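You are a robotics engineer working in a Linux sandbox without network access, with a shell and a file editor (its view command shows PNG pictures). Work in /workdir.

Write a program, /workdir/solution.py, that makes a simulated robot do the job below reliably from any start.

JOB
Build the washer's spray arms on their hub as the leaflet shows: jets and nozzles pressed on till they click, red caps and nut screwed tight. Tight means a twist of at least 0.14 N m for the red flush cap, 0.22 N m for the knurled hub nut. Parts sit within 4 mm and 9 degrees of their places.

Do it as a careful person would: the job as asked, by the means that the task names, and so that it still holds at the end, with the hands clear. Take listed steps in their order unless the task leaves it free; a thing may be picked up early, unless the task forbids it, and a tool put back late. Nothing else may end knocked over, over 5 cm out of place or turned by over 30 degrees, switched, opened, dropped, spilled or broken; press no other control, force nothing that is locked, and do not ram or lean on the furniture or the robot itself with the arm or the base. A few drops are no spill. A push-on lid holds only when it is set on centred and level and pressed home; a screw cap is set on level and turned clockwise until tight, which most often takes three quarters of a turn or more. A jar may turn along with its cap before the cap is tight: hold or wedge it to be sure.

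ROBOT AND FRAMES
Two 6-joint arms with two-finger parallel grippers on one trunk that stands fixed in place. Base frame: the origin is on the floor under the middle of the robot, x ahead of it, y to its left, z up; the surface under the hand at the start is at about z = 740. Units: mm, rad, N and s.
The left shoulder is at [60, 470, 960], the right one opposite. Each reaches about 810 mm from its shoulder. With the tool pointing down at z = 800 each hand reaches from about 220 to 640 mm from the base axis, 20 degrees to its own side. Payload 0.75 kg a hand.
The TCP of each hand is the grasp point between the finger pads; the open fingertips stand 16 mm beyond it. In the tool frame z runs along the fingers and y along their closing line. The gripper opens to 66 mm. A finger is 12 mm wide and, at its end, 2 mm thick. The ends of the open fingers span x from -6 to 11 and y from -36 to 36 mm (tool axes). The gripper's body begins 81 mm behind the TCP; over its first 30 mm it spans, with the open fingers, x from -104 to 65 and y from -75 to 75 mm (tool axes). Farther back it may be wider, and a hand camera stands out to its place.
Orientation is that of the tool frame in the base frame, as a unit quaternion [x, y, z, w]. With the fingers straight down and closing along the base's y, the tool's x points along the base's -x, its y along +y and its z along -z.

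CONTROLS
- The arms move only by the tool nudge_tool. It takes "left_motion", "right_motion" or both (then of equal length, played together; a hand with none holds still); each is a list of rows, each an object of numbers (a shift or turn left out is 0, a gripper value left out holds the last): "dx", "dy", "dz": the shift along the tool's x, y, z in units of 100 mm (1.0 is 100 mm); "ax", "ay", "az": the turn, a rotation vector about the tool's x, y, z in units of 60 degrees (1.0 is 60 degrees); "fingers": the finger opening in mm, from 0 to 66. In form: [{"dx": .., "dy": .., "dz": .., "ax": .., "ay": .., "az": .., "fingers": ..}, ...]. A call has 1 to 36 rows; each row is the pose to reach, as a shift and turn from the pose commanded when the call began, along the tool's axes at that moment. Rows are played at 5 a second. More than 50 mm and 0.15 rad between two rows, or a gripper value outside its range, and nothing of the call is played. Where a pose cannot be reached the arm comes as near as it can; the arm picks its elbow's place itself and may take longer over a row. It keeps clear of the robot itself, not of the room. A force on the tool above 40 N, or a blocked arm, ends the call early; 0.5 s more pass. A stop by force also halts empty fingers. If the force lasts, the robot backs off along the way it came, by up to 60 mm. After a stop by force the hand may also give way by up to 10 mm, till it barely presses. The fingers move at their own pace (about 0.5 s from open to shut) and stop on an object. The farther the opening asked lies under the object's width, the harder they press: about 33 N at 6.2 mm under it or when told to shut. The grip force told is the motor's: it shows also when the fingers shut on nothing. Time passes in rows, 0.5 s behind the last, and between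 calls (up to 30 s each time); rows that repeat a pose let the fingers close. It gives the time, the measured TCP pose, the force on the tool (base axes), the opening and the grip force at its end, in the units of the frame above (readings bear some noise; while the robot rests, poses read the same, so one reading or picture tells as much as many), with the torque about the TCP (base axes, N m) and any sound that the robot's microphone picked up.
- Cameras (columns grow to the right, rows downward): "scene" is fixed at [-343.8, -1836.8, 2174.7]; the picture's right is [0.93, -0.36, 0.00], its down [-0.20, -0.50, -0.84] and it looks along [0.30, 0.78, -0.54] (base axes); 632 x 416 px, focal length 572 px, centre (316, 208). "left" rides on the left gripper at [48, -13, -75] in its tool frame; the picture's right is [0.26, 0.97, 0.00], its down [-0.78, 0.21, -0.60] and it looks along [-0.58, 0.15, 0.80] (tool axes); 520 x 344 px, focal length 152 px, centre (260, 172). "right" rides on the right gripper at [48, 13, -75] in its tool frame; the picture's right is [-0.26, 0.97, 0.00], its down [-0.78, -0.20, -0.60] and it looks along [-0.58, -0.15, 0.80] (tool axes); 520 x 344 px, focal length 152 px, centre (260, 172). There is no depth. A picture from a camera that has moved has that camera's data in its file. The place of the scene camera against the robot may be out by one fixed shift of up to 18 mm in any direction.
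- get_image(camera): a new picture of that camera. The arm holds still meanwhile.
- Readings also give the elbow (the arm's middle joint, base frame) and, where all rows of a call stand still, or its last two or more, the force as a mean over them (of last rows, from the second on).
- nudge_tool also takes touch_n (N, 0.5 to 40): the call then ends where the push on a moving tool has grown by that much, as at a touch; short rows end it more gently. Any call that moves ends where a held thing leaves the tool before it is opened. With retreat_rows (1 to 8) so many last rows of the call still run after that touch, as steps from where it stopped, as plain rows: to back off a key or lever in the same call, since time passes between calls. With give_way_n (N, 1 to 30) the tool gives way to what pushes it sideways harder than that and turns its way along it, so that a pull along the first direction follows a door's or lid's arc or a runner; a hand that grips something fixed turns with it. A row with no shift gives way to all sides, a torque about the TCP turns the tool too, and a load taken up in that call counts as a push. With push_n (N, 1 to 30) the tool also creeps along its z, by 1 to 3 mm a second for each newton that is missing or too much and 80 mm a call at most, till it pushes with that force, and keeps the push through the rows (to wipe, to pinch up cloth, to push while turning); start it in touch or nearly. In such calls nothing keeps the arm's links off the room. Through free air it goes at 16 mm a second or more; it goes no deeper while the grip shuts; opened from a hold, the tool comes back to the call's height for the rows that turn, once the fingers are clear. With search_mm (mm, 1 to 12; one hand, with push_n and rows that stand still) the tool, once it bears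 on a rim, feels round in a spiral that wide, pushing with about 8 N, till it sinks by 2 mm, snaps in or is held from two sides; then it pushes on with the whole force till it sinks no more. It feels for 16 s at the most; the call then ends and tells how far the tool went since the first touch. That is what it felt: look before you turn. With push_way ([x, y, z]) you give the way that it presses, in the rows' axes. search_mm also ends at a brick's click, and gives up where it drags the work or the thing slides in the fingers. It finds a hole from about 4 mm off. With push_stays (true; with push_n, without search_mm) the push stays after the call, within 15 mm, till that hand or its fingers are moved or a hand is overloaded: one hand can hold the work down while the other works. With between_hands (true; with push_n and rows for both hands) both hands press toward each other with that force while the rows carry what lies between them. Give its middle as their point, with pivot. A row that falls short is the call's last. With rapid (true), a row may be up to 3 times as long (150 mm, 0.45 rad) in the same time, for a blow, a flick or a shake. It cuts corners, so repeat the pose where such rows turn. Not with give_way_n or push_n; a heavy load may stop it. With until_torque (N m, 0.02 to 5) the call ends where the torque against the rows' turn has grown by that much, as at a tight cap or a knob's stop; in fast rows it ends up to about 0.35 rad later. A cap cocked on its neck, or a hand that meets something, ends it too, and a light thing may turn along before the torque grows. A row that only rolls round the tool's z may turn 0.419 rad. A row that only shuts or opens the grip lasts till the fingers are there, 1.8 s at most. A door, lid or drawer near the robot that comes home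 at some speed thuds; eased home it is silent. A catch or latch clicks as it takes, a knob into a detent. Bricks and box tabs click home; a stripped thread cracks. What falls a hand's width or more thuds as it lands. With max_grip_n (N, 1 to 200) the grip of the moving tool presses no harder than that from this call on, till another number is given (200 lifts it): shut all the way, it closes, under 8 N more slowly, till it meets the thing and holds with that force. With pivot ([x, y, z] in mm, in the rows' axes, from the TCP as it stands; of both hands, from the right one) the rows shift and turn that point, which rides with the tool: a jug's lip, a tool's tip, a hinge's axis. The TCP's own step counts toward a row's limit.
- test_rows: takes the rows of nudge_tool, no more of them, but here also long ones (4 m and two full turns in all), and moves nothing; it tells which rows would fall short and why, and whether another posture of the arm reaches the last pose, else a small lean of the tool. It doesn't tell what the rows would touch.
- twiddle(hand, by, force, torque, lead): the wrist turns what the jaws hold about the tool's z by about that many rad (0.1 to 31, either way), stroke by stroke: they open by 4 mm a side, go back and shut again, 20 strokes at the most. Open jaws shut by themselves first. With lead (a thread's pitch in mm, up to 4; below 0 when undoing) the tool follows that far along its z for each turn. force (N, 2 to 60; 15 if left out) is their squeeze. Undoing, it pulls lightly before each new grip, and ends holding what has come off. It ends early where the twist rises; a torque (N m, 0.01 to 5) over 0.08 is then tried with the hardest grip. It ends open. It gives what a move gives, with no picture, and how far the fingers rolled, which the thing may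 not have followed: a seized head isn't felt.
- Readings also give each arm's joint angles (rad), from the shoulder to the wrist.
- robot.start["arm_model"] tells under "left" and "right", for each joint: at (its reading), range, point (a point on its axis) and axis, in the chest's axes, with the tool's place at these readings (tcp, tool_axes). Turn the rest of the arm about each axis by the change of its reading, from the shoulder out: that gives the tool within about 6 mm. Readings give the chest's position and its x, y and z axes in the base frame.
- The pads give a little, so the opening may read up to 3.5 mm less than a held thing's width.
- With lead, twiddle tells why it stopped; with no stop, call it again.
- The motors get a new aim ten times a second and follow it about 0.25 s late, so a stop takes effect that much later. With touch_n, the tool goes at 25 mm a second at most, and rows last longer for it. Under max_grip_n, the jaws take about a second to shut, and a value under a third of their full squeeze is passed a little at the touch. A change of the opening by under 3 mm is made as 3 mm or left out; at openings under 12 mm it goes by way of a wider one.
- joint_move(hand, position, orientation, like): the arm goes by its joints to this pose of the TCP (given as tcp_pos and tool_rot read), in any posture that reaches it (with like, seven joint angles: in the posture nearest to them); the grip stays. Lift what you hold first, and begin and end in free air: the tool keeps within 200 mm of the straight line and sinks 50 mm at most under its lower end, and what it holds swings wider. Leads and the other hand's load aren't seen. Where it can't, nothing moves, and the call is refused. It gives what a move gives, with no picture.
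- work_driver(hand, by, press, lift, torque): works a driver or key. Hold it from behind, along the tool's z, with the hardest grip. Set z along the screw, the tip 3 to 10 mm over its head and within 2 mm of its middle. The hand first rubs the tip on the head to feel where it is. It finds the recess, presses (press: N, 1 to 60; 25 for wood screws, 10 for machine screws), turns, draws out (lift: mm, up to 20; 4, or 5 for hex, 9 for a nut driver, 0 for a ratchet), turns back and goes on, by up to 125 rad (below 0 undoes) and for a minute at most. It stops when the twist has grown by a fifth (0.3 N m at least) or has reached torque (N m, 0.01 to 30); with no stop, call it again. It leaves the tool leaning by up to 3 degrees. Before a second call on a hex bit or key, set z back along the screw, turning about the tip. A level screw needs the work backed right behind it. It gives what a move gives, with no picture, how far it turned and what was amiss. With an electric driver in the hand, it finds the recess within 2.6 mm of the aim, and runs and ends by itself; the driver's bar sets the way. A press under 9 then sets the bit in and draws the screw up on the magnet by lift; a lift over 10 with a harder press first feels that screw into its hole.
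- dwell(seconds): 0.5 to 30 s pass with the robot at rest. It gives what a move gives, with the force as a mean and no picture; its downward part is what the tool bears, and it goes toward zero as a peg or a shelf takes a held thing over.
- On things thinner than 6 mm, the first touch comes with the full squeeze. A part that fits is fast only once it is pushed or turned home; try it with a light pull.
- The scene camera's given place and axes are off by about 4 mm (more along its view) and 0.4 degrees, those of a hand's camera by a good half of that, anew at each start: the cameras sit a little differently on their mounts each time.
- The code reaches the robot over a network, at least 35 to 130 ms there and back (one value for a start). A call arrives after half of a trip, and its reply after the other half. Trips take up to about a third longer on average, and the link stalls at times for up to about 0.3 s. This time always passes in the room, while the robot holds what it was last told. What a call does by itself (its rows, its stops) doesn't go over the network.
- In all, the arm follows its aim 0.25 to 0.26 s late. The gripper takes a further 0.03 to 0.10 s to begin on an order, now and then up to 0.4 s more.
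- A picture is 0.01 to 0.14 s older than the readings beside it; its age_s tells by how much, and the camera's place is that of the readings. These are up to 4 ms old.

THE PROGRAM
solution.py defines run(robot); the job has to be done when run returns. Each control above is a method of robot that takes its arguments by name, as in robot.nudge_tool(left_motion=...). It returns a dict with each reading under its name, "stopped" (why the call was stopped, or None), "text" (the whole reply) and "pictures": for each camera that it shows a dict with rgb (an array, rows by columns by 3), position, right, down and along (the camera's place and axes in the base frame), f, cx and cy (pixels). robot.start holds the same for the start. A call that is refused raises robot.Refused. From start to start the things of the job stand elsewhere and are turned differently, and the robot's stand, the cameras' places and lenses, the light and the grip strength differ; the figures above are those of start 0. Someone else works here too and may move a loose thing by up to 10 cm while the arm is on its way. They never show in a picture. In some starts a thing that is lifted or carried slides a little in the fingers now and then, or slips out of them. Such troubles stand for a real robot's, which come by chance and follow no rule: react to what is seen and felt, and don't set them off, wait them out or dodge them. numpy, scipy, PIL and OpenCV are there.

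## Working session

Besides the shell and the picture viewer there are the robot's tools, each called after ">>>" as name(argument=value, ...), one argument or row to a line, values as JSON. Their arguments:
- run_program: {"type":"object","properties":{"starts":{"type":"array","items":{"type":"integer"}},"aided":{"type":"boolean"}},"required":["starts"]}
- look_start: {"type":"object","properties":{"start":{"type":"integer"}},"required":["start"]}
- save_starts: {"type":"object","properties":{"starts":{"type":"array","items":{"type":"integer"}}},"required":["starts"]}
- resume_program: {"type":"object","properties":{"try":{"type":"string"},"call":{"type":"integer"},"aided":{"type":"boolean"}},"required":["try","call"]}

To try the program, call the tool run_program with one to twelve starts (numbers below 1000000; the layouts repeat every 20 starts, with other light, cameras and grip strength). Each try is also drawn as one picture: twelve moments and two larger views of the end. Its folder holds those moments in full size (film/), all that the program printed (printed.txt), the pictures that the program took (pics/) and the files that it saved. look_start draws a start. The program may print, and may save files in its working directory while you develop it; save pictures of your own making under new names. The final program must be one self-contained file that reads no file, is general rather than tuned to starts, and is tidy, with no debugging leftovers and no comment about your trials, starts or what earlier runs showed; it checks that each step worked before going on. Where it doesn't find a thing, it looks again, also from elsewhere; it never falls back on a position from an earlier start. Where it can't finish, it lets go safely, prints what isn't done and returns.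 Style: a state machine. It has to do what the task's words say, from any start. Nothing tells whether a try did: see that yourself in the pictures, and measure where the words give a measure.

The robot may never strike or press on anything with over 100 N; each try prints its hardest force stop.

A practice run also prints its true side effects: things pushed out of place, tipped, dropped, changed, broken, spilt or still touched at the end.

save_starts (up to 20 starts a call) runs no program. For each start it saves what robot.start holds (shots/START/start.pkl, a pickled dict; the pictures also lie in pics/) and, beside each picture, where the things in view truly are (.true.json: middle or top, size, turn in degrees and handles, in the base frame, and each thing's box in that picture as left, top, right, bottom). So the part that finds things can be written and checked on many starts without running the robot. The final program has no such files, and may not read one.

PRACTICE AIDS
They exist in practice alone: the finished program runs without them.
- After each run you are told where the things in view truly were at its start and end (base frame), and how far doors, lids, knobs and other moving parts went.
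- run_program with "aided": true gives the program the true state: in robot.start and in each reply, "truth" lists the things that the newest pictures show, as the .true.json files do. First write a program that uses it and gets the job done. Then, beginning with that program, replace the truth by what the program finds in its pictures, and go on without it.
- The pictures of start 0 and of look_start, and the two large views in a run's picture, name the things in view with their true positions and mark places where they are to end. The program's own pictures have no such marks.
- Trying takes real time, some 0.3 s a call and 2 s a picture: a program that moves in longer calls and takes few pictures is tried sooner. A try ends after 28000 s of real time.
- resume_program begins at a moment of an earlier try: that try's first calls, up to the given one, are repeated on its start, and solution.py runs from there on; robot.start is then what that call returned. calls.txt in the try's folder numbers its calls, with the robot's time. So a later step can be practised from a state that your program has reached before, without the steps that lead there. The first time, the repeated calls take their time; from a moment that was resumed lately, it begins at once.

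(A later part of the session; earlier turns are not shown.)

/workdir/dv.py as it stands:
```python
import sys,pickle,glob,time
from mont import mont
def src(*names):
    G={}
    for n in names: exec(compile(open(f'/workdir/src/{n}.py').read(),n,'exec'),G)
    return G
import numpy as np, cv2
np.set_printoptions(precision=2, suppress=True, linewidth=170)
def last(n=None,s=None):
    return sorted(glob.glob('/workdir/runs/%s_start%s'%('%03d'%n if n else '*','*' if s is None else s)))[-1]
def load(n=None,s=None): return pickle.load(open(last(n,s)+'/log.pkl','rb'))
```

```bash
cd /workdir; cat src/a_kin.py src/b_hand.py
```

```text
import functools
import itertools
import math
from typing import NamedTuple

import cv2
import numpy as np
from scipy.linalg import block_diag
from scipy.spatial.transform import Rotation

TABLE = 740.0
UP = np.array([0.0, 0.0, 1.0])
rad = math.radians


# ---------------------------------------------------------------- arm model

UPPER_ARM = np.array([59.55, 0.0, 300.0])
FOREARM = 300.0
WRIST_TO_TCP = 199.8


def rot_x(a):
    c, s = math.cos(a), math.sin(a)
    return np.array([[1, 0, 0], [0, c, -s], [0, s, c]])


def rot_y(a):
    c, s = math.cos(a), math.sin(a)
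    return np.array([[c, 0, s], [0, 1, 0], [-s, 0, c]])


def rot_z(a):
    c, s = math.cos(a), math.sin(a)
    return np.array([[c, -s, 0], [s, c, 0], [0, 0, 1]])


def from_rotvec(v):
    return cv2.Rodrigues(np.asarray(v, float))[0]


def to_rotvec(R):
    return Rotation.from_matrix(R).as_rotvec()


def wrap(angle, period=2 * math.pi):
    return (angle + period / 2) % period - period / 2


def norm(v):
    return float(np.linalg.norm(v))


def tool_axes(yaw, tilt):
    """Fingers down, then swung up by tilt toward the heading yaw; the jaws close level."""
    return rot_z(yaw) @ rot_y(math.pi - tilt)


def yaw_tilt(R):
    yaw = math.atan2(-R[0, 1], R[1, 1])
    return yaw, math.atan2(R[0, 2] * math.cos(yaw) + R[1, 2] * math.sin(yaw), -R[2, 2])


def shoulder(side):
    return np.array([60.0, 470.0 * side, 960.0])


def chain(side, q):
    """The TCP's pose, and each joint's axis with a point on it."""
    R0 = rot_z(-side * q[0])
    R1 = R0 @ rot_y(q[1])
    R2 = R1 @ rot_y(q[2])
    R3 = R2 @ rot_z(-side * q[3])
    R = R3 @ rot_y(q[4]) @ rot_z(-side * q[5])
    base = shoulder(side)
    elbow = base + R1 @ UPPER_ARM
    wrist = elbow + R2[:, 2] * FOREARM
    axes = np.array([-side * UP, R0[:, 1], R0[:, 1], -side * R2[:, 2], R3[:, 1], -side * R[:, 2]])
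    return wrist + R[:, 2] * WRIST_TO_TCP, R, axes, np.array([base, base, elbow, wrist, wrist, wrist])


def forward(side, q):
    return chain(side, q)[:2]


def inverse(side, p, R, roll=0.0):
    """Joint angles for a pose, elbow up and forearm rolled nearest to roll; None out of reach."""
    w = p - R[:, 2] * WRIST_TO_TCP - shoulder(side)
    upper, bend = norm(UPPER_ARM), math.atan2(UPPER_ARM[0], UPPER_ARM[2])
    c = (w @ w - upper ** 2 - FOREARM ** 2) / (2 * upper * FOREARM)
    if abs(c) > 1:
        return None
    e, heading = math.acos(c), math.atan2(w[1], w[0])
    q1 = (math.atan2(math.hypot(w[0], w[1]), w[2]) - bend
          - math.atan2(FOREARM * math.sin(e), upper + FOREARM * math.cos(e)))
    M = (rot_z(heading) @ rot_y(q1 + e + bend)).T @ R
    q3 = roll + wrap(-side * math.atan2(M[1, 2], M[0, 2]) - roll, math.pi)
    M = rot_z(side * q3) @ M
    return np.array([-side * heading, q1, e + bend, q3, math.atan2(M[0, 2], M[2, 2]),
                     -side * math.atan2(M[1, 0], M[1, 1])])


def jacobian(side, q, point=None):
    """Rows 0-2: mm that a point of the tool moves per rad; rows 3-5: the tool's turn."""
    p, _, axes, points = chain(side, q)
    return np.vstack([np.cross(axes, (p if point is None else point) - points).T, axes.T])


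def gravity_torque(side, q):
    _, R, axes, points = chain(side, q)
    torque = np.zeros(6)
    for last, kg, centre in ((1, 0.8, (points[1] + points[2]) / 2), (2, 0.8, (points[2] + points[3]) / 2),
                             (5, 1.0, points[3] + 80 * R[:, 2])):
        arm = (centre - points[:last + 1]) / 1000
        torque[:last + 1] += 9.81 * kg * (axes[:last + 1, 1] * arm[:, 0] - axes[:last + 1, 0] * arm[:, 1])
    return torque


def fit_angles(side, q, p, R, lever):
    """Sharpens the coarse joint readings by a finer reading of the tool's pose."""
    p0, R0 = forward(side, q)
    J = jacobian(side, q) * np.array([1, 1, 1, lever, lever, lever])[:, None]
    miss = np.r_[p - p0, to_rotvec(R @ R0.T) * lever]
    return q + np.linalg.solve(J.T @ J + 60.0 ** 2 * np.eye(6), J.T @ miss)


# ---------------------------------------------------------------- moving a hand

PAD = np.array([3.5, 0.0, 11.0])                         # middle of the pads' ends, tool frame
STIFFNESS = np.array([48, 260, 227, 78, 80, 12.0])       # N m per rad of each joint's servo
SAG = np.array([0, 2.4, 2.2, 15, 13, 0]) * 1e-3          # rad per N m of gravity
FRICTION = np.array([4, 11, 6.5, 1.5, 1, 1.5]) * 1e-3    # rad by which a joint trails its command
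LEARNING = np.array([0.6, 0.6, 0.5, 0.4, 0.35, 0.4])     # share of a joint's miss that is corrected
JOINT_RANGE = np.array([[-2.9, -1.7, 0.36, -2.9, -1.7, -2.9], [2.9, 1.19, 2.9, 2.9, 2.1, 2.9]])


class Setback(Exception):
    """A step did not go as planned."""


def true_pose(side, q, errors):
    """The TCP's pose at the motor angles q, given the arm's errors: 6 joint offsets, 4 joint
    compliances, 3 shifts and 2 leans of its foot, and 3 turns of its camera."""
    p, R = forward(side, q + joint_errors(side, q, errors))
    lean = from_rotvec([*errors[13:15], 0])
    return shoulder(side) + errors[10:13] + lean @ (p - shoulder(side)), lean @ R


def joint_errors(side, q, errors):
    return errors[:6] + np.r_[0, errors[6:10], 0] * gravity_torque(side, q)


class Hand:
    """One arm, steered joint by joint with its sag and friction allowed for."""

    def __init__(self, robot, name):
        self.robot, self.name = robot, name
        self.side = 1 if name == "left" else -1
        self.errors = np.zeros(18)
        self.way = np.zeros(6)
        self.forth, self.back = FRICTION.copy(), -FRICTION
        self.heard = ""
        self.read(robot.start)
        self.command = self.q - SAG * gravity_torque(self.side, self.q)
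        self.goal = self.pose()

    def read(self, reply):
        def reading(key):
            return np.array(reply[f"{self.name}_{key}"], float)

        axes = Rotation.from_quat(reading("tool_rot")).as_matrix()
        self.q = fit_angles(self.side, reading("joint angles")[[0, 1, 3, 4, 5, 6]],
                            reading("tcp_pos"), axes, 100)
        self.force = reading("mean force" if f"{self.name}_mean force" in reply else "force")
        self.torque = reading("wrist_torque")
        self.opening = float(reading("opening"))
        self.heard += str(reply.get("heard", ""))

    def pose(self, q=None):
        return true_pose(self.side, self.q if q is None else q, self.errors)

    def angles(self, p, R, roll=0.0):
        """Motor angles that truly bring the TCP to a pose; None where there are none."""
        lean, foot = from_rotvec([*self.errors[13:15], 0]), shoulder(self.side)
        q = inverse(self.side, foot + lean.T @ (p - foot - self.errors[10:13]), lean.T @ R, roll)
        if q is None:
            return None
        q = q - joint_errors(self.side, q - joint_errors(self.side, q, self.errors), self.errors)
        return q if (q > JOINT_RANGE[0]).all() and (q < JOINT_RANGE[1]).all() else None

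    def azimuth(self, p):
        return math.atan2(p[1] - shoulder(self.side)[1], p[0] - shoulder(self.side)[0])

    def send(self, commands, fingers=None, **options):
        """Plays joint commands as rows of the tool."""
        p0, R0 = forward(self.side, self.command)
        rows = []
        for q in commands:
            p, R = forward(self.side, q)
            step = np.r_[R0.T @ (p - p0) / 100, to_rotvec(R0.T @ R) / rad(60)]
            rows.append(dict(zip(("dx", "dy", "dz", "ax", "ay", "az"), step.tolist())))
            if fingers is not None:
                rows[-1]["fingers"] = float(np.clip(fingers, 0, 66))
        reply = self.robot.nudge_tool(**{f"{self.name}_motion": rows}, **options)
        self.read(reply)
        self.command = commands[-1]
        if reply["stopped"]:
            self.command, self.goal = self.q.copy(), self.pose()
            raise Setback(f"the {self.name} hand was stopped: {reply['stopped'][:90]}")

    def drive(self, path, fingers=None, rest=1, push=None, free=True, way=None, **options):
        """Leads the joints along a path, each ahead by what it trails in the way it goes. With push,
        the pads bear on with that force. In free air, what is missing at the end corrects that lead."""
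        commands, last, previous, turned_at = [], self.q, self.command, self.q
        for q in path:
            moves = abs(q - last) > 0.0025
            now = np.where(moves, np.sign(q - last), self.way) if way is None else np.array(way, float)
            turned_at = np.where(now != self.way, last, turned_at)
            self.way, last = now, np.where(moves, q, last)
            lead = (self.forth * (1 + now) + self.back * (1 - now)) / 2
            command = q - SAG * gravity_torque(self.side, q) + lead
            if push is not None:
                p, R = forward(self.side, q)
                command += jacobian(self.side, q, p + R @ PAD)[:3].T @ push / 1000 / STIFFNESS
            (p0, R0), (p1, R1) = forward(self.side, previous), forward(self.side, command)
            steps = 1 + int(max(norm(p1 - p0) / 40, norm(to_rotvec(R0.T @ R1)) / 0.13,
                                abs(command - previous).max() / 0.2))
            commands += list(np.linspace(previous, command, steps + 1)[1:])
            previous = command
        commands += [previous] * rest
        for i in range(0, len(commands), 36):
            self.send(commands[i:i + 36], fingers, **options)
        if free:
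            lesson = np.clip(path[-1] - self.q, -0.012, 0.012) * LEARNING * (abs(path[-1] - turned_at) > 0.007)
            self.forth = np.clip(self.forth + lesson * (self.way > 0), FRICTION - 0.012, FRICTION + 0.012)
            self.back = np.clip(self.back + lesson * (self.way < 0), -FRICTION - 0.012, 0.012 - FRICTION)

    def track(self, poses, roll):
        path = []
        for p, R in poses:
            path.append(self.angles(p, R, roll))
            if path[-1] is None:
                raise Setback(f"the {self.name} hand cannot reach {p.round()}")
            roll = path[-1][3]
        return path

    def follow(self, poses, **options):
        path = self.track(poses, self.q[3])
        self.goal = poses[-1]
        self.drive(path, **options)

    def line(self, p, R=None, step=10.0, **options):
        p0, R0 = self.goal
        turn = np.zeros(3) if R is None else to_rotvec(R0.T @ R)
        steps = max(1, math.ceil(max(norm(p - p0) / step, norm(turn) / 0.1)))
        self.follow([(p0 + (p - p0) * s, R0 @ from_rotvec(turn * s))
                     for s in np.linspace(0, 1, steps + 1)[1:]], **options)

    def within_reach(self, p, R):
        """The position nearest to p, toward the shoulder, that the hand reaches with these axes."""
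        wrist = (p - R[:, 2] * WRIST_TO_TCP - shoulder(self.side)) * [1, 1, 0]
        for drawn_in in range(0, 120, 3):
            if self.angles(p - drawn_in * wrist / norm(wrist), R) is not None:
                return p - drawn_in * wrist / norm(wrist)
        return p

    def rise(self, p, R, by, roll):
        """Joint path straight up from a pose, as far as the reach allows."""
        path = self.track([(p, R)], roll)
        for dz in np.linspace(0, by, math.ceil(by / 25) + 1)[1:]:
            q = self.angles(self.within_reach(p + UP * dz, R), R, path[-1][3])
            if q is not None and (abs(q[4]) > 0.15 or dz == by):
                path.append(q)
        return path

    def travel(self, p, R, shortfall, **options):
        """Goes up, across by the joints, and straight down to a pose.
        shortfall(p, R) tells how much higher the hand has to be to pass a pose safely."""
        up = self.rise(*self.goal, shortfall(*self.goal), self.q[3])
        down = self.rise(p, R, shortfall(p, R), 0.0)[::-1]
        steps = math.ceil(max(abs(down[0] - up[-1]) * [25, 25, 18, 9, 12, 9]))
        across = np.linspace(up[-1], down[0], steps + 1)[1:-1]
        for _ in range(2):
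            poses = [self.pose(q) for q in across]
            lifts = np.array([shortfall(*pose) for pose in poses])
            for i, q in enumerate(across):
                lift = max(lifts - 18 * np.maximum(abs(np.arange(len(lifts)) - i) - 1, 0))
                q[1] -= lift / max(norm((poses[i][0] - shoulder(self.side))[:2]), 250)
        self.goal = p, R
        self.drive(up[1:] + list(across) + down, **options)

    def miss(self):
        return self.pose()[0] - self.goal[0]

    def come_down(self, p, R, run_up=8.0, **options):
        """Reaches a pose from run_up above it, with every joint under way."""
        above, q = self.track([(self.within_reach(p + UP * run_up, R), R), (p, R)], self.q[3])
        start = np.where(abs(above - q) > 0.008, above, q - 0.008 * np.where(self.way < 0, -1, 1))
        self.goal = p, R
        self.drive([start, *np.linspace(start, q, 2 + int(run_up / 4))], **options)

    def settle(self, tolerance, tries=3):
        for _ in range(tries):
            if norm(self.miss() * [1, 1, 0.5]) < tolerance:
                break
            self.come_down(*self.goal)

    def set_fingers(self, opening, rest=3):
        self.send([self.command] * rest, opening)

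    def relax(self, **options):
        """Takes the load off the joints where they stand."""
        self.goal = self.pose()
        self.drive([self.q], free=False, way=np.zeros(6), **options)

    def anchor(self):
        """Tells the robot anew which pose counts as commanded."""
        p, R = forward(self.side, self.command)
        self.read(self.robot.joint_move(hand=self.name, position=p.tolist(),
                                        orientation=Rotation.from_matrix(R).as_quat().tolist()))
```

```bash
cd /workdir; cat src/c_parts.py src/d_view.py
```

```text
# ---------------------------------------------------------------- the parts (mm)

def circle(radius, x=0.0, y=0.0):
    a = np.linspace(0, 2 * math.pi, max(24, int(5 * radius)), endpoint=False)
    return np.c_[x + radius * np.cos(a), y + radius * np.sin(a)]


def outline(quarter):
    """Closed anticlockwise line, a point each mm, from its first quarter."""
    quarter = np.array(quarter, float)
    half = np.vstack([quarter, quarter[::-1] * [-1, 1]])
    corners = np.vstack([half, -half, half[:1]])
    run = np.r_[0, np.cumsum(np.linalg.norm(np.diff(corners, axis=0), axis=1))]
    at = np.arange(0, run[-1] - 0.5, 1.0)
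    return np.c_[np.interp(at, run, corners[:, 0]), np.interp(at, run, corners[:, 1])]


def lathe(profile, x=0.0, z=0.0):
    return np.vstack([np.c_[c, np.full(len(c), z + h)] for r, h in profile for c in [circle(r, x)]])


# How the inside of an edge differs from its outside, as weights of red, green and blue.
DARK, BLUISH, BRASS, ANY = (-0.33, -0.33, -0.33), (-2.0, 0.0, 1.8), (1.2, 0.5, -1.2), None
BLUE, RED, YELLOW, GREEN = (-1.0, 0.0, 0.6), (0.6, -1.0, 0.0), (0.45, 0.3, -1.0), (-0.7, 0.6, -0.3)


class Body:
    """A convex piece, seen by its silhouette."""

    def __init__(self, points, colour):
        self.points, self.colour = points, colour

    def edges(self, view, p, R):
        points = self.points @ R.T + p
        pixels, depth = view.project(points)
        if depth.min() < 15:
            return np.zeros((0, 3)), np.zeros((0, 2))
        ring = cv2.convexHull(pixels.astype("f4"), returnPoints=False)[:, 0]
        ring = np.r_[ring, ring[0]]
        run = np.r_[0, np.cumsum(np.linalg.norm(np.diff(pixels[ring], axis=0), axis=1))]
        at = np.arange(1.0, run[-1], 2.0)
        side = np.searchsorted(run, at) - 1
        along = (pixels[ring[side + 1]] - pixels[ring[side]]) / np.diff(run)[side, None]
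        return np.array([np.interp(at, run, c) for c in points[ring].T]).T, along[:, ::-1] * [1, -1]


class Wall:
    """An upright wall along a line: its foot shows where it faces the camera, else its top."""

    def __init__(self, line, foot, top, colour):
        self.line, self.foot, self.top, self.colour = line, foot, top, colour
        along = np.roll(line, -1, 0) - np.roll(line, 1, 0)
        self.along = np.c_[along / np.linalg.norm(along, axis=1)[:, None], np.zeros(len(line))]
        self.outward = np.cross(self.along, UP)

    def edges(self, view, p, R):
        eye = R.T @ (view.position - p)
        facing = ((eye[:2] - self.line) * self.outward[:, :2]).sum(1) > 0
        points = np.c_[self.line, np.where(facing, self.foot, self.top)] @ R.T + p
        pixels, depth = view.project(points)
        along = view.project(points + self.along @ R.T)[0] - pixels
        length = np.linalg.norm(along, axis=1) + 1e-6
        spaced = np.diff(np.cumsum(length.clip(0, 2.5)) // 2.5, prepend=0) > 0
        keep = spaced & (depth > 15) & (eye[2] > self.top + 3)
        return points[keep], (along[:, ::-1] * [-1, 1] / length[:, None])[keep]


class Kind:
    """What is known of one sort of part. Its frame is at the middle of its underside.
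    pieces are what the cameras see; blocks, as (x, half length, half width, rounding, top), the room it takes."""

    def __init__(self, name, length, width, height, pieces, blocks=None, grip_height=3.5, colour=None):
        self.name, self.length, self.width, self.height = name, length, width, height
        self.pieces, self.grip_height, self.colour = pieces, grip_height, colour
        self.blocks = np.array(blocks or [(0, 0, 0, width / 2, height)], float)
        self.long = length > width
        self.jaws = min(66.0, width + 16.0)
        rim = pieces[0].line[::10] if self.long else circle(width / 2)[::int(width / 4)]
        self.underside = np.c_[rim, np.zeros(len(rim))]
        self.hull = np.vstack([self.underside, self.underside + UP * self.blocks[0, 4]])


def coloured(name, profile, colour, grip_height=3.5):
    width = 2 * max(r for r, _ in profile)
    return Kind(name, width, width, profile[-1][1], [Body(lathe(profile), colour)], None, grip_height, colour)


WASH_LINE = outline([(172, 0), (172, 7), (167, 14), (158, 17), (38, 20), (16, 26), (0, 26)])
RINSE_LINE = outline([(146, 0), (146, 4), (140, 9.5), (34, 10.5), (12, 21), (0, 21)])
JET_PEGS, CAP_STUDS, NOZZLE_PEGS = (50, -50, 95, -95), (152, -152), (130, 90, 50, -50, -90, -130)
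SHAFT_TOP, STUD_TOP = 115.0, 129.0

HUB = Kind("hub", 110, 110, STUD_TOP, [Wall(outline([(55, 0), (55, 55), (0, 55)]), 0, 6, DARK)],
           [(0, 55, 55, 0, 11), (0, 0, 0, 27, 30), (0, 6, 9, 0, SHAFT_TOP), (0, 0, 0, 4, STUD_TOP)])
JET = coloured("blue jet", [(9.4, 0), (9.4, 12), (7.3, 15.5), (3.5, 18)], BLUE)
NOZZLE = coloured("yellow nozzle", [(7.8, 0), (7.8, 11.5), (4, 17)], YELLOW)
CAP = coloured("red cap", [(13.4, 0), (13.4, 14.5), (12.4, 16)], RED)
SPACER = coloured("green spacer", [(17, 0), (17, 26)], GREEN, 8)
RING = Kind("white ring", 40, 40, 9, [Wall(circle(20), 0, 9, ANY), Wall(circle(11.5), 9, 9, ANY)], None, 2)
NUT = Kind("hub nut", 36, 36, 17, [Wall(circle(18), 0, 17, ANY), Wall(circle(4), 17, 17, DARK)])
WASH_ARM = Kind("wash arm", 344, 52, 33,
                [Wall(WASH_LINE, 0, 24, BLUISH), Wall(outline([(9.8, 0), (9.8, 6.8), (0, 6.8)]), 24, 24, ANY),
                 *[Wall(circle(2.5, x), 33, 33, DARK) for x in JET_PEGS]],
                [(0, 154, 0, 19, 24), (0, 14, 0, 26, 24), *[(x, 0, 0, 5.5, 33) for x in JET_PEGS + CAP_STUDS]], 6)
RINSE_ARM = Kind("rinse arm", 292, 42, 24,
                 [Wall(RINSE_LINE, 0, 16, DARK),
                  *[Body(lathe([(4, 16), (4, 23), (3, 24)], x), BRASS) for x in NOZZLE_PEGS]],
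                 [(0, 136, 0, 10.5, 16), (0, 6, 0, 21, 16), *[(x, 0, 0, 4, 24) for x in NOZZLE_PEGS]], 3)


class Thing:
    """One part, and where it is thought to be."""

    def __init__(self, kind, p, yaw=0.0):
        self.kind, self.p, self.R = kind, np.array(p, float), rot_z(yaw)
        self.match = 0.0

    @property
    def yaw(self):
        return math.atan2(self.R[1, 0], self.R[0, 0])

    def at(self, points):
        return np.asarray(points, float) @ self.R.T + self.p

    def blocks(self):
        """Rows of x, y, the cosine and sine of the turn, half length, half width, rounding and top."""
        own, way = self.kind.blocks, np.array([math.cos(self.yaw), math.sin(self.yaw)])
        return np.c_[self.p[:2] + own[:, :1] * way, np.tile(way, (len(own), 1)), own[:, 1:4], self.p[2] + own[:, 4]]


def gaps(points, blocks):
    """Level and upright distances from each point to each block, negative inside."""
    dx, dy = points[:, :1] - blocks[:, 0], points[:, 1:2] - blocks[:, 1]
    along = np.maximum(abs(dx * blocks[:, 2] + dy * blocks[:, 3]) - blocks[:, 4], 0)
    across = np.maximum(abs(dy * blocks[:, 2] - dx * blocks[:, 3]) - blocks[:, 5], 0)
    return np.hypot(along, across) - blocks[:, 6], points[:, 2:] - blocks[:, 7]


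def blocks_of(things):
    return np.vstack([thing.blocks() for thing in things] + [[(1e4, 0, 1, 0, 0, 0, 0, 0)]])


def room_around(thing, others):
    """The level distance from a thing to the nearest of some others."""
    return gaps(thing.at(np.vstack([thing.kind.underside, [0, 0, 0]])), blocks_of(others))[0].min()


# ---------------------------------------------------------------- pictures

# A finger in the tool frame, y counted from its inner face: convex lumps, and edges with the span used.
FINGER_LUMPS = ([(8.6, 2.4, 16), (8.6, 0, 16), (-1, 0, 16), (21, 28, -44), (21, 0, -44), (-26, 5, -55), (-26, 28, -55)],
                [(x, y, z) for x, z in ((19, -38), (26, -45), (29, -52), (24, -62), (-20, -62)) for y in (0, 26)])
FINGER_EDGES = (((8.6, 2.45, 16), (15.94, 18.15, -20), 0.1, 0.8), ((6, 0, 16), (-0.88, 0, 16), 0.25, 0.75),
                ((-0.88, 0, 16), (-21.17, 5.64, -40), 0.05, 0.8))
EDGE_SHRINK = 0.3       # pixels by which a light ground eats into a darker thing


class Camera:
    """The camera on a hand."""

    def __init__(self, hand):
        self.hand = hand
        picture = hand.robot.start["pictures"][hand.name]
        p, R = forward(hand.side, hand.q)
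        self.mount, self.mount_axes = R.T @ (picture["position"] - p), R.T @ self.axes(picture)
        self.mount_error = np.zeros(3)
        self.white = np.full(3, 140.0)

    @staticmethod
    def axes(picture):
        left, _, right = np.linalg.svd(np.array([picture[k] for k in ("right", "down", "along")], float).T)
        return left @ right

    def shoot(self):
        return View(self, self.hand.robot.get_image(camera=self.hand.name)["pictures"][self.hand.name])

    def learn_white(self, views):
        """Takes the table's colour as neutral."""
        xs, ys = np.arange(320, 660, 8.0), np.arange(-400, 400, 8.0)
        colours = np.vstack([image[seen > 0] for view in views for image, seen in [view.ground(TABLE, xs, ys)]])
        colours = colours[colours.max(1) * self.white.max() < 245]
        self.white = self.white * np.median(colours / (colours[:, 1:2] + 0.01), 0) * np.median(colours[:, 1])

    def learn_mount(self, views):
        """Finds from the fingers' edges how the camera truly sits against them."""
        for reach in (12, 8, 5, 3, 2):
            rows, misses = [], []
            for view in views:
                view.place()
                for sign, (a, b, begin, end) in itertools.product((1, -1), FINGER_EDGES):
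                    points = view.on_finger(np.linspace(a, b, 2), sign)
                    ends, inside = view.project(points)[0], view.project(view.on_finger([(0, 3, -5)], sign))[0][0]
                    normal = (ends[1] - ends[0])[::-1] * [1, -1] / norm(ends[1] - ends[0])
                    normal *= np.sign(normal @ (ends[0] - inside))
                    count = max(3, int(norm(ends[1] - ends[0]) * (end - begin) / 4))
                    points = points[0] + np.linspace(begin, end, count)[:, None] * (points[1] - points[0])
                    normals = np.tile(normal, (count, 1))
                    offset, contrast = view.strongest(points, normals, DARK, reach)
                    rows.append((-view.gradient(points, normals) @ view.tool[1])[contrast > 0.12])
                    misses.append(offset[contrast > 0.12])
            J, miss = np.vstack(rows), np.concatenate(misses)
            step = np.zeros(3)
            for _ in range(8):
                weight = 1 / (1 + ((miss - J @ step) / (reach / 4)) ** 2)
                step = np.linalg.solve(J.T @ (J * weight[:, None]) + np.eye(3), J.T @ (weight * miss))
            self.mount_error += step


class View:
    """One picture, with the place that it was taken from."""

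    def __init__(self, camera, picture):
        self.camera, self.hand, self.opening = camera, camera.hand, camera.hand.opening
        R = camera.axes(picture) @ camera.mount_axes.T
        self.q = fit_angles(self.hand.side, self.hand.q, picture["position"] - R @ camera.mount, R, 300)
        self.focal, self.centre = float(picture["f"]), np.array([picture["cx"], picture["cy"]], float)
        self.rgb = cv2.GaussianBlur(picture["rgb"].astype("f4"), (0, 0), 0.6)
        self.wobble = np.zeros(6)
        self.place()
        self.mask_fingers()

    def place(self):
        """Puts the camera where the arm's known errors and this picture's own wobble say."""
        self.tool = p, R = self.hand.pose(self.q)
        R = R @ from_rotvec(self.hand.errors[15:])
        self.position = p + R @ (self.camera.mount + self.camera.mount_error) + self.wobble[:3]
        self.axes = from_rotvec(self.wobble[3:]) @ R @ self.camera.mount_axes

    def by_errors(self):
        """How the camera shifts and turns with each of the arm's errors."""
        side, (p, R), foot = self.hand.side, self.tool, shoulder(self.hand.side)
        bent = self.q + joint_errors(side, self.q, self.hand.errors)
        joints = jacobian(side, bent, self.position - self.hand.errors[10:13])
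        flat = np.eye(3)[:2]
        return np.hstack([joints, joints[:, 1:5] * gravity_torque(side, self.q)[1:5], np.eye(6)[:, :3],
                          np.hstack([np.cross(flat, self.position - foot), flat]).T,
                          np.hstack([np.cross(R.T, self.position - p), R.T]).T])

    def on_finger(self, points, sign):
        points = (np.array(points, float) + [0, self.opening / 2, 0]) * [1, sign, 1]
        return points @ self.tool[1].T + self.tool[0]

    def mask_fingers(self):
        self.hidden = np.zeros(self.rgb.shape[:2], "u1")
        self.hidden[int(self.centre[1] + 0.5 * self.focal):] = 1
        for sign, lump in itertools.product((1, -1), FINGER_LUMPS):
            self.mask(self.on_finger(lump, sign))
        self.hidden[:2] = self.hidden[:, :2] = self.hidden[:, -2:] = 1

    def mask(self, points):
        hull = cv2.convexHull(self.project(points)[0].astype("i4"))
        cv2.fillConvexPoly(self.hidden, hull, 1)
        cv2.polylines(self.hidden, [hull], True, 1, 7)

    def project(self, points):
        local = (points - self.position) @ self.axes
        return local[..., :2] / np.maximum(local[..., 2:], 1.0) * self.focal + self.centre, local[..., 2]

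    def at_height(self, pixel, z):
        ray = self.axes @ np.r_[(pixel - self.centre) / self.focal, 1]
        return self.position + ray * (z - self.position[2]) / min(ray[2], -1e-3)

    def shows(self, points):
        pixels, depth = self.project(points)
        column, row = np.clip(pixels, 0, np.array(self.hidden.shape[::-1]) - 1).astype(int).T
        return (self.hidden[row, column].T == 0) & (depth > 15)

    def sample(self, pixels):
        pixels = (pixels - 0.5).astype("f4")
        colours = cv2.remap(self.rgb, pixels[..., 0], pixels[..., 1], cv2.INTER_LINEAR, borderMode=cv2.BORDER_REPLICATE)
        return colours / self.camera.white.astype("f4")

    def ground(self, z, xs, ys):
        """The picture laid flat on a level plane (rows along y), and its pixels per mm there."""
        points = np.stack(np.broadcast_arrays(xs[None], ys[:, None], z), -1)
        pixels, depth = self.project(points)
        sharpness = self.focal * np.sqrt(max(self.position[2] - z, 0) / np.maximum(depth, 15) ** 3)
        steep = self.position[2] - z > 0.4 * np.linalg.norm(points - self.position, axis=-1)
        return self.sample(pixels), sharpness * steep * self.shows(points)

    def gradient(self, points, normals):
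        """Pixels that edge points move along their normals for each mm of shift."""
        local = (points - self.position) @ self.axes
        sideways = -(normals * local[:, :2]).sum(1) / local[:, 2]
        return np.c_[normals, sideways] * self.focal / local[:, 2:] @ self.axes.T

    def contrasts(self, points, normals, colour, reach):
        """Contrast across each edge point, at offsets of half a pixel out to reach."""
        steps = np.arange(-math.ceil(2 * reach) - 3, math.ceil(2 * reach) + 4) / 2
        across = self.project(points)[0][:, None] + steps[:, None] * normals[:, None]
        along = normals[:, None, ::-1] * [1, -1]
        profile = (self.sample(across - along) + self.sample(across) + self.sample(across + along)) / 3
        change = profile[:, :-4] - profile[:, 4:]
        if colour is ANY:
            return steps[2:-2], np.linalg.norm(change, axis=2) / 1.7
        return steps[2:-2] + EDGE_SHRINK, change @ np.array(colour, "f4")

    def strongest(self, points, normals, colour, reach):
        """Offset and contrast of the likeliest edge near each edge point."""
        steps, contrast = self.contrasts(points, normals, colour, reach)
        before, middle, after = contrast[:, :-2], contrast[:, 1:-1], contrast[:, 2:]
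        peaks = np.where((middle >= before) & (middle >= after), middle, 0)
        best = np.arange(len(points)), np.argmax(peaks * np.exp(-0.5 * (steps[1:-1] / reach) ** 2), 1)
        bend = np.minimum(before - 2 * middle + after, -1e-6)[best]
        return steps[1:-1][best[1]] + np.clip(0.25 * (before - after)[best] / bend, -0.5, 0.5), peaks[best]

    def edges(self, thing):
        """The visible edge points of a thing, piece by piece."""
        for piece in thing.kind.pieces:
            points, normals = piece.edges(self, thing.p, thing.R)
            visible = self.shows(points) & (np.linalg.norm(points - self.position, axis=1) < 480)
            if visible.sum() >= 3:
                yield points[visible], normals[visible], piece.colour

    def spots(self, kind, z):
        """Middles of the patches that have a part's colour and size, at its height over z."""
        r, g, b = (self.rgb / self.camera.white.astype("f4")).transpose(2, 0, 1)
        total = r + g + b + 0.2
        coloured_as = {JET: (b - r > 0.16 * total) & (b > 1.25 * g), CAP: (r - g > 0.22 * total) & (g < 1.5 * b + 0.1),
                       NOZZLE: (g - b > 0.14 * total) & (r - g < 0.2 * total) & (r > 0.95 * g),
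                       SPACER: (g - r > 0.12 * total) & (g > 1.15 * b)}[kind]
        _, _, sizes, middles = cv2.connectedComponentsWithStats(coloured_as.astype("u1"))
        found = []
        for size, middle in zip(sizes[1:], middles[1:]):
            p = self.at_height(middle + 0.5, z + kind.height / 2) - UP * kind.height / 2
            if size[4] < 10 or norm(p - self.position) > 520 or self.position[2] - z < 0.25 * norm(p - self.position):
                continue
            points = kind.pieces[0].points + p
            area = cv2.contourArea(cv2.convexHull(self.project(points)[0].astype("f4")))
            if 0.5 * area < size[4] < 1.6 * area and self.shows(points).mean() > 0.85:
                found.append(p)
        return found


# ---------------------------------------------------------------- fitting shapes to pictures

ERROR_SPREAD = np.r_[[0.012] * 3, [0.035] * 3, 0.001, 0.001, 0.006, 0.006, [5.0] * 3, [0.004] * 2, [0.004] * 3]
FAINTEST_EDGE = 0.05
EDGE_SWELL = 0.3        # pixels by which all of a thing's edges may look too far in or out


def spread(level, height, yaw=1e-5, tilt=1e-5):
    """Covariance of a shift (mm) and a turn (rad)."""
    return np.diag(np.array([level, level, height, tilt, tilt, yaw]) ** 2.0)


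WOBBLE = spread(0.5, 0.5, 0.003, 0.003)


def adjust(views, things, reaches, doubts, wobbles=None, hands=()):
    """Moves things, and corrects the hands given, till the drawn edges lie on the seen ones.
    doubts and wobbles are the prior covariances of the things and of the views."""
    priors = [np.diag(ERROR_SPREAD ** 2)] * len(hands) + list(doubts) + list(wobbles or [WOBBLE] * len(views))
    information = block_diag(*map(np.linalg.inv, priors))
    ends = np.cumsum([len(prior) for prior in priors])
    slot = dict(zip([*hands, *things, *views], np.split(np.arange(ends[-1]), ends[:-1])))
    x = np.concatenate([hand.errors for hand in hands] + [np.zeros(6 * len(things))] + [v.wobble for v in views])
    for reach in reaches:
        blocks, tally = [], {thing: np.zeros(2) for thing in things}
        for view in views:
            view.place()
            by_errors = view.by_errors() if view.hand in hands else None
            for thing in things:
                pieces = [(points, normals, *view.strongest(points, normals, colour, reach))
                          for points, normals, colour in view.edges(thing)]
                if not pieces:
                    continue
                points, normals, offset, contrast = map(np.concatenate, zip(*pieces))
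                tally[thing] += ((contrast > FAINTEST_EDGE) & (abs(offset) < 1.2)).sum(), len(offset)
                g = view.gradient(points, normals)
                by_view = -np.hstack([g, np.cross(points - view.position, g)])
                J, columns = [g, np.cross(points - thing.p, g), by_view], [slot[thing], slot[view]]
                if by_errors is not None:
                    J, columns = J + [by_view @ by_errors], columns + [slot[view.hand]]
                weight = (contrast > FAINTEST_EDGE) / (0.5 ** 2 + (0.05 / (contrast + 1e-6)) ** 2)
                blocks.append((np.hstack(J), np.concatenate(columns), offset, weight))
        step = np.zeros(len(x))
        for scale in (reach, reach / 2, reach / 3):
            H, b = information.copy(), -information @ x
            for J, columns, offset, weight in blocks:
                weight = weight / (1 + ((offset - J @ step[columns]) / scale) ** 2) ** 2
                weighted = J.T * weight
                weighted -= np.outer(weighted.sum(1), weight) / (weight.sum() + EDGE_SWELL ** -2)
                H[np.ix_(columns, columns)] += weighted @ J
                b[columns] += weighted @ offset
            step = np.linalg.solve(H, b)
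        x += step
        for hand in hands:
            hand.errors = x[slot[hand]]
        for thing in things:
            thing.p, thing.R = thing.p + step[slot[thing][:3]], from_rotvec(step[slot[thing][3:]]) @ thing.R
            thing.match = tally[thing][0] / max(tally[thing][1], 12)
        for view in views:
            view.wobble = x[slot[view]]
            view.place()


def snap(views, thing, distance, turn=0.0):
    """Shifts and turns a thing to where its edges have most contrast, trying all of a small range."""
    shifts = np.linspace(-distance, distance, 2 * min(int(distance / 0.7), 12) + 1)
    turns = np.linspace(-turn, turn, 2 * min(int(turn / 0.006), 16) + 1)
    tries = np.array(list(itertools.product(shifts, shifts, turns)))
    score = -0.2 * np.linalg.norm(tries / [distance, distance, turn + 1e-9], axis=1)
    for view in views:
        for points, normals, colour in view.edges(thing):
            g = view.gradient(points, normals)
            offsets = np.c_[g[:, :2], np.cross(points - thing.p, g)[:, 2]] @ tries.T
            steps, contrast = view.contrasts(points, normals, colour, min(abs(offsets).max() + 1, 60))
            index = np.clip(np.round((offsets - steps[0]) * 2).astype(int), 0, len(steps) - 1)
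            score += np.take_along_axis(np.tanh(contrast / 0.2), index, 1).sum(0)
    x, y, yaw = tries[np.argmax(score)]
    thing.p, thing.R = thing.p + [x, y, 0], rot_z(yaw) @ thing.R
```

```bash
cd /workdir; cat src/e_survey.py src/f_plan.py src/x_rec.py tr.py; ls runs | tail -5; ls runs/$(ls runs | tail -1)
```

```text
# ---------------------------------------------------------------- finding things

def find_plate(view):
    """Where one picture puts the hub's black plate: a dark square on a light ground."""
    xs, ys = np.arange(280, 700, 3.0), np.arange(-400, 400, 3.0)
    image, sharpness = view.ground(TABLE + 5, xs, ys)
    seen = (sharpness > 0.2).astype("f4")
    dark = (image.mean(2) < 0.45) * seen
    x, y = np.meshgrid(*[np.arange(-78, 79, 3.0)] * 2)
    square = np.maximum(abs(x), abs(y))
    shares, covers = [], []
    for zone in ((square < 51) & (np.hypot(x, y) > 40), square > 63):
        dark_part, cover = (cv2.filter2D(a, -1, zone.astype("f4") / zone.sum(), borderType=cv2.BORDER_CONSTANT)
                            for a in (dark, seen))
        shares.append(dark_part / (cover + 0.03))
        covers.append(cover)
    score = (shares[0] - 1.5 * shares[1]) * (np.minimum(*covers) > 0.6)
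    row, column = np.unravel_index(np.argmax(score), score.shape)
    return np.array([xs[column], ys[row], TABLE]) if score[row, column] > 0.45 else None


def clusters(points, radius):
    """Middles of the groups among points, with their counts, the fullest first."""
    points, groups = np.array(points).reshape(-1, 3), []
    while len(points):
        near = np.linalg.norm(points[:, None] - points, axis=2) < radius
        group = near[np.argmax(near.sum(1))]
        groups.append((np.median(points[group], 0), group.sum()))
        points = points[~group]
    return groups


def on_bench(p, hub):
    return -235 < p[0] - hub.p[0] < 290 and abs(p[1] - hub.p[1]) < 560 and not (
        p[0] - hub.p[0] > 255 and abs(p[1] - hub.p[1]) < 260)


def find_hub(views):
    """The hub's rough place, and where each picture that shows it puts it."""
    sightings = {view: p for view in views for p in [find_plate(view)] if p is not None}
    if not sightings:
        raise Setback("the hub was not found")
    hub = Thing(HUB, clusters(list(sightings.values()), 45)[0][0])
    return hub, {view: p for view, p in sightings.items() if norm(p - hub.p) < 60}


def calibrate(hands, views):
    """Works out both arms' errors and the hub's place from pictures of the hub and the coloured parts."""
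    hub, sightings = find_hub(views)
    close = list(sightings)
    if min(sum(view.hand is hand for view in close) for hand in hands) < 3:
        raise Setback("the hub was seen too seldom")
    loose = spread(20, 10, 0.04, 0.03)
    for view in close:
        view.wobble = np.r_[hub.p - sightings[view], 0, 0, 0]
        adjust([view], [hub], (6, 5, 4, 3, 2), [spread(1e-3, 1e-3)], [loose])
    for slack in (0.1, 0.01, 0.001):
        adjust(close, [hub], (4, 3), [spread(20, 1e-3, 0.03)], [WOBBLE + loose * slack] * len(close), hands)
    for view in views:
        view.place()
    for radius, reaches in ((20, (5, 4, 3)), (8, (3, 2, 2, 1.5))):
        parts = [Thing(kind, p) for kind in (JET, NOZZLE, CAP, SPACER)
                 for p, count in clusters([p for view in views for p in view.spots(kind, TABLE)], radius)
                 if count > 1 and on_bench(p, hub)]
        adjust(views, [hub] + parts, reaches, [spread(20, 1e-3, 0.03)] + [spread(10, 1e-3)] * len(parts), None, hands)
    return hub


def find_outlines(views, kind, low, high, z=TABLE):
    """Places in a rectangle where the pictures agree on the outline of a part's top, best first."""
    cell = 3.0 if kind.long else 1.5
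    margin = kind.length / 2 + 5
    xs, ys = (np.arange(a - margin, b + margin, cell) for a, b in zip(low, high))
    top = kind.pieces[0].top
    field, total = np.zeros((len(ys), len(xs)), complex), 0.02
    for view in views:
        image, sharpness = view.ground(z + top, xs, ys)
        slope = (cv2.Sobel(image, -1, 1, 0) + 1j * cv2.Sobel(image, -1, 0, 1)) ** 2
        direction = slope.mean(2)
        weight = cv2.erode(np.minimum(sharpness, 1.0), np.ones((3, 3))) ** 3
        field, total = field + weight * direction / (abs(direction) + 0.2 ** 2), total + weight
    field /= total
    walls = [piece for piece in kind.pieces if isinstance(piece, Wall) and piece.top == top]
    half = int(margin / cell)
    best, best_yaw = np.zeros(field.shape), np.zeros(field.shape)
    for yaw in np.arange(0, math.pi, rad(2)) if kind.long else [0.0]:
        kernel, turn = np.zeros((2 * half + 1,) * 2, complex), np.exp(1j * yaw)
        for wall in walls:
            at = (wall.line @ [1, 1j]) * turn / cell + half * (1 + 1j)
            np.add.at(kernel, (np.round(at.imag).astype(int), np.round(at.real).astype(int)),
                      (wall.outward[:, :2] @ [1, 1j] * turn) ** 2)
        kernel /= abs(kernel).sum()
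        score = sum(cv2.filter2D(part(field).astype("f4"), -1, part(kernel).astype("f4"), borderType=cv2.BORDER_CONSTANT)
                    for part in (np.real, np.imag))
        best_yaw, best = np.where(score > best, yaw, best_yaw), np.maximum(score, best)
    best = best[half:-half, half:-half]
    found = []
    while len(found) < 8 and best.max() > 0.15:
        row, column = np.unravel_index(np.argmax(best), best.shape)
        found.append(Thing(kind, (xs[column + half], ys[row + half], z), best_yaw[row + half, column + half]))
        found[-1].match = best.max()
        cv2.circle(best, (int(column), int(row)), int(kind.width * 0.75 / cell), 0, -1)
    return found


def sight(views, thing):
    """Fits a part lying on the bench to pictures taken near it; False if it is not there."""
    seen = Thing(thing.kind, thing.p, thing.yaw)
    snap(views[:1], seen, 8, 0.05 * seen.kind.long)
    adjust(views, [seen], (3, 2, 1.5), [spread(4, 0.7, 0.05 if seen.kind.long else 1e-5)], wobbles_of(views))
    thing.match = seen.match
    if seen.match > 0.5:
        thing.p, thing.R = seen.p, seen.R
    return seen.match > 0.5


def wobbles_of(views):
    """The last picture is the measure, since the hand goes on from there."""
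    return [WOBBLE * 0.5] * (len(views) - 1) + [WOBBLE * 0.02]


def measure_carrier(views, carrier, hub):
    """The hub, or an arm on it, as pictures taken over one of its seats show it."""
    seen = Thing(carrier.kind, carrier.p, carrier.yaw)
    if carrier is hub:
        adjust(views, [seen], (3, 2, 1.5), [spread(1.5, 0.8, 0.005)], wobbles_of(views))
        return seen
    snap(views[:1], seen, 1.0, 0.09)
    adjust(views, [seen], (3, 2, 1.5), [spread(1.2, 0.8, 0.05, 0.004)], wobbles_of(views))
    if seen.match < 0.4:
        raise Setback(f"the {carrier.kind.name} is not seen on the hub")
    return seen


def take_stock(views, hub, known, wanted):
    """Finds on the bench as many parts of each kind as wanted lists, apart from the known ones."""
    found = []
    low, high = hub.p[:2] + [-230, -550], hub.p[:2] + [290, 550]
    for kind in (WASH_ARM, RINSE_ARM, JET, NOZZLE, CAP, SPACER, RING, NUT):
        if kind not in wanted:
            continue
        if kind.colour:
            spots = [p for view in views for p in view.spots(kind, TABLE)]
            candidates = [Thing(kind, p) for p, _ in clusters(spots, 9)]
        else:
            candidates = find_outlines(views, kind, low, high)
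        least = 0.55 if kind.long else 0.25
        taken = 0
        for thing in candidates:
            if taken == wanted.count(kind) or not on_bench(thing.p, hub) or not (kind.colour or thing.match > least):
                continue
            if gaps(thing.p[None], blocks_of([hub] + [other for other in known + found if other.p[2] < TABLE + 5]))[0].min() < 4:
                continue
            adjust(views, [thing], (3, 2, 1.5), [spread(4, 1e-3, 0.05 if kind.long else 1e-5)], [WOBBLE * 1e-3] * len(views))
            if thing.match > (0.42 if kind is NUT else 0.5):
                found.append(thing)
                taken += 1
    return found


# ---------------------------------------------------------------- choosing grips

TILTS = [rad(t) for t in (0, 12, 24, 35, 44, 50, 55)]
SWINGS = [rad(s) for s in (0, 15, -15, 30, -30, 45, -45, 60, -60, 80, -80, 100, -100, 125, -125, 150, -150)]


def grid(xs, ys, zs):
    return np.array(list(itertools.product(xs, ys, zs)), float)


def finger_points():
    """Points on one finger; y counts from its inner face."""
    sections = []
    for z in (16, 10, 3, -5, -14, -24, -35, -47, -60):
        back, front, outer = (np.interp(-z, (-16, 0, 20, 38, 62), sizes) for sizes in (
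            (-1, -6, -14, -28, -28), (8.6, 11, 16, 28, 28), (2.5, 9.5, 18, 27, 30)))
        sections.append(grid(np.linspace(back, front, 3 if z > -10 else 5), np.linspace(0, outer, 2 if z > -10 else 3), [z]))
    return np.vstack(sections)


FINGER = finger_points()
GRIPPER = np.vstack([
    grid((-20, -7, 7, 20), np.linspace(-76, 76, 13), [-73]), grid((-20, 20), np.linspace(-76, 76, 13), [-96]),
    *[grid([x], (-24, -12, 0, 12, 24), [z]) for x, z in ((33, -85), (45, -75), (55, -69), (66, -79), (52, -92))],
    grid(np.linspace(-115, -35, 6), (-30, -15, 0, 15, 30), [-95]),
    grid([25], (-35, -18, 0, 18, 35), np.linspace(-110, -240, 9))])


@functools.lru_cache(maxsize=None)
def hand_points(opening):
    finger = FINGER + [0, opening / 2, 0]
    return np.vstack([finger, finger * [1, -1, 1], GRIPPER])


class Hold:
    """How a part sits in a hand: its place and its axes in the tool frame."""

    def __init__(self, hand, kind, tilt):
        self.hand, self.kind, self.tilt = hand, kind, tilt
        R = tool_axes(0, tilt)
        lowest = 16 * math.cos(tilt) + max(8.6 * math.sin(tilt), -math.sin(tilt))
        self.p, self.R = R.T @ [(R @ PAD)[0], 0, -kind.grip_height - lowest], R.T

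    def tool_pose(self, p, heading):
        """Where the tool is when the part stands upright at p."""
        R = rot_z(heading) @ self.R.T
        return p - R @ self.p, R

    def part_pose(self, p, R):
        return p + R @ self.p, R @ self.R

    def cost(self, p, heading, blocks, lift):
        """How awkward it is to have the part at p, coming straight down from lift above it."""
        tcp, R = self.tool_pose(p, heading)
        low = self.hand.angles(tcp, R)
        high = low if low is None else self.hand.angles(tcp + UP * lift, R, low[3])
        if high is None or low[4] * high[4] < 0 or min(abs(low[4]), abs(high[4])) < 0.2:
            return math.inf
        level, upright = gaps(hand_points(self.kind.jaws) @ R.T + tcp, blocks)
        clearance = np.hypot(np.maximum(level, 0), 3 * np.maximum(upright, 0)).min(initial=99)
        if clearance < 3:
            return math.inf
        return ((max(0, 16 - clearance) / 5) ** 2 + (wrap(heading - self.hand.azimuth(p)) / 1.2) ** 2
                + (max(0, 0.8 - high[2]) / 0.3) ** 2 + (max(0, 0.5 - abs(low[4])) / 0.25) ** 2
                + (low[3] / 1.5) ** 2 + (self.tilt / 0.7) ** 2)

    def best_heading(self, place, blocks, lift=30.0, sweep=0.0):
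        """Cost and heading of the best way to have the part at a place, and to turn it clockwise by sweep."""
        blocks = blocks[gaps(place.p[None], blocks)[0][0] < 260]
        azimuth = self.hand.azimuth(place.p)
        headings = (place.yaw, place.yaw + math.pi) if self.kind.long else [azimuth + swing for swing in SWINGS]
        best = math.inf, azimuth
        for heading in headings:
            cost = 0.0
            for turned in np.linspace(0, sweep, math.ceil(sweep / 0.4) + 1):
                cost = max(cost, self.cost(place.p, heading - turned, blocks, lift))
                if cost >= best[0]:
                    break
            best = min(best, (cost, heading))
        return best


class Move(NamedTuple):
    """One way to take a part from where it is to a place."""
    cost: float
    hold: Hold = None
    pick_heading: float = 0.0
    place: Thing = None
    place_heading: float = 0.0


def cheapest(moves):
    return min(moves, key=lambda move: move.cost, default=Move(math.inf))


class Options:
    """For each hand and tilt, the best way to have a part at one place."""

    def __init__(self, hands, place, blocks, lift=30.0, sweep=0.0):
        self.place, self.ways = place, {}
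        for hand in hands:
            if norm((place.p - shoulder(hand.side))[:2]) < 790:
                for tilt in TILTS:
                    self.ways[hand, tilt] = Hold(hand, place.kind, tilt).best_heading(place, blocks, lift, sweep)

    def cost(self):
        return min((cost for cost, _ in self.ways.values()), default=math.inf)

    def move_to(self, goal):
        return cheapest(Move(cost + goal.ways[key][0], Hold(key[0], self.place.kind, key[1]), heading,
                             goal.place, goal.ways[key][1]) for key, (cost, heading) in self.ways.items() if key in goal.ways)


# ---- development only
import pickle, time, traceback, copy
np.set_printoptions(precision=2, suppress=True, linewidth=170)
LOG = []
class Recorder:
    def __init__(s, robot):
        s.r = robot; s.start = robot.start; s.Refused = robot.Refused; LOG.append(('start', {}, robot.start))
    def __getattr__(s, name):
        def call(**kw):
            try: rep = getattr(s.r, name)(**kw)
            except s.r.Refused as e:
                LOG.append((name, kw, str(e))); raise
            keep = dict(rep)
            if name == 'get_image':
                keep['pictures'] = {k: dict(v, rgb=cv2.imencode('.jpg', v['rgb'], [cv2.IMWRITE_JPEG_QUALITY, 97, cv2.IMWRITE_JPEG_SAMPLING_FACTOR, cv2.IMWRITE_JPEG_SAMPLING_FACTOR_444])[1]) for k, v in rep['pictures'].items()}
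            else: keep['pictures'] = {}
            keep['text'] = keep['text'][-400:] if keep.get('stopped') or keep.get('heard') else ''
            LOG.append((name, kw, keep)); return rep
        return call
NOTES = []
def note(tag, **kw): NOTES.append((len(LOG) - 1, tag, kw))
def _th(t): return None if t is None else (t.kind.name, t.p.copy(), t.R.copy(), t.match)
def _snap(J):
    return dict(hand=J.hand.name, seat=J.seats.index(J.seat), part=_th(J.part), place=_th(getattr(J, 'place', None)), hub=_th(J.hub),
                hold=J.hold and (J.hold.p.copy(), J.hold.R.copy(), J.hold.tilt), pose=J.hand.pose(), goal=J.hand.goal,
                loose=[_th(t) for t in J.loose], mounted=[_th(t) for t in J.mounted()],
                move=J.move and J.move.hold and (J.move.cost, J.move.hold.hand.name, J.move.hold.tilt, J.move.pick_heading, _th(J.move.place), J.move.place_heading),
                cal={h.name: (h.errors.copy(), J.cameras[h].mount_error.copy(), J.cameras[h].white.copy(), h.forth.copy(), h.back.copy()) for h in J.hands})
def _wrap(name):
    f = getattr(Job, name)
    @functools.wraps(f)
    def g(J, *a, **k):
        note('>' + name, args=[x for x in a if isinstance(x, (int, float))], **_snap(J))
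        try: r = f(J, *a, **k)
        except Exception as e:
            note('!' + name, error=repr(e), **_snap(J)); raise
        note('<' + name, **_snap(J)); return r
    setattr(Job, name, g)
for _n in list(vars(Job)):
    if callable(vars(Job)[_n]) and not isinstance(vars(Job)[_n], staticmethod) and _n not in ('__init__', 'run', 'carrier', 'straight_place', 'mounted', 'obstacles', 'held_at', 'shoot', 'free_places', 'go', 'use', 'carry'): _wrap(_n)
_adjust = adjust
def adjust(views, things, *a, **k):
    before = [_th(t) for t in things]; _adjust(views, things, *a, **k)
    if len(views) < 6: note('adjust', before=before, after=[_th(t) for t in things], views=[(v.index, v.position.copy(), v.axes.copy(), v.wobble.copy()) for v in views])
_vinit = View.__init__
def _vi(v, *a):
    v.index = len(LOG) - 1; _vinit(v, *a)
View.__init__ = _vi
_drive = Hand.drive
def _dr(h, path, *a, **k):
    try: _drive(h, path, *a, **k)
    finally: note('drive', hand=h.name, goal=h.goal, pose=h.pose(), push=k.get('push'), force=h.force, torque=h.torque, opening=h.opening, heard=h.heard[-60:])
Hand.drive = _dr
_run = run
def run(robot):
    try: _run(Recorder(robot))
    finally: pickle.dump((LOG, NOTES), open('log.pkl', 'wb'))
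# trace: tr.py run start [from_call to_call] [-d drives] [-a adjusts]
from dv import *
from scipy.spatial.transform import Rotation as Rot
a=[x for x in sys.argv[1:] if not x.startswith('-')]; fl=''.join(x for x in sys.argv[1:] if x.startswith('-'))
L,N=load(int(a[0]),int(a[1])); lo=int(a[2]) if len(a)>2 else 0; hi=int(a[3]) if len(a)>3 else 10**9
def tm(i):
    while not isinstance(L[i][2],dict) or 'time_s' not in L[i][2]: i-=1
    return L[i][2]['time_s']
f=lambda v,n=1:'['+' '.join('%.*f'%(n,x) for x in v)+']'
rv=lambda R:f(np.degrees(Rot.from_matrix(R).as_rotvec()))
hold=None
TOP='survey choose fetch put_down line_up slide_on press start_thread tighten search recover finish inspect'.split()
for i,tag,k in N:
    if 'hold' in k: hold=k['hold']
    if not lo<=i<=hi: continue
    if tag=='drive':
        if 'd' in fl:
            p,R=k['pose']; g,Rg=k['goal']
            print('   %d drive'%i,k['hand'][0],'at',f(p+(R@hold[0] if hold else 0)),'miss',f(p-g),rv(R@Rg.T),'F',f(k['force'],0),'T',f(k['torque'],2),'op %.1f'%k['opening'],'' if k['push'] is None else 'push %.0f'%np.linalg.norm(k['push']),L[i][2].get('heard','') if isinstance(L[i][2],dict) else L[i][2])
    elif tag=='adjust':
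        if 'a' in fl:
            for b,c in zip(k['before'],k['after']): print('   %d adj'%i,c[0],f(c[1]),'moved',f(c[1]-b[1]),rv(c[2]@b[2].T),'m %.2f'%c[3])
    elif tag[0]=='!': print(i,'%.0fs'%tm(i),tag,k['error'][:150])
    elif tag[0]=='>' and (tag[1:] in TOP or 's' in fl):
        if tag=='>choose' and 's' not in fl: continue
        m=k['move']
        print(i,'%.0fs'%tm(i),tag,k['args'] and f(k['args']) or '',k['hand'][0],'seat',k['seat'],*([k['part'][0],f(k['part'][1]),'cost %.1f %s tilt %.0f pick %.0f place'%(m[0],m[1],np.degrees(m[2]),np.degrees(m[3])),f(m[4][1]),'%.0f'%np.degrees(m[5])] if tag=='>fetch' else []))
    elif tag=='<look_at_load' and 'a' in fl: print('   %d hold'%i,f(k['hold'][0]),rv(k['hold'][1]))
026_start0
027_start0
027_start1
027_start3
027_start5
calls.txt
film
film.png
log.pkl
pics
printed.txt
solution.py
```

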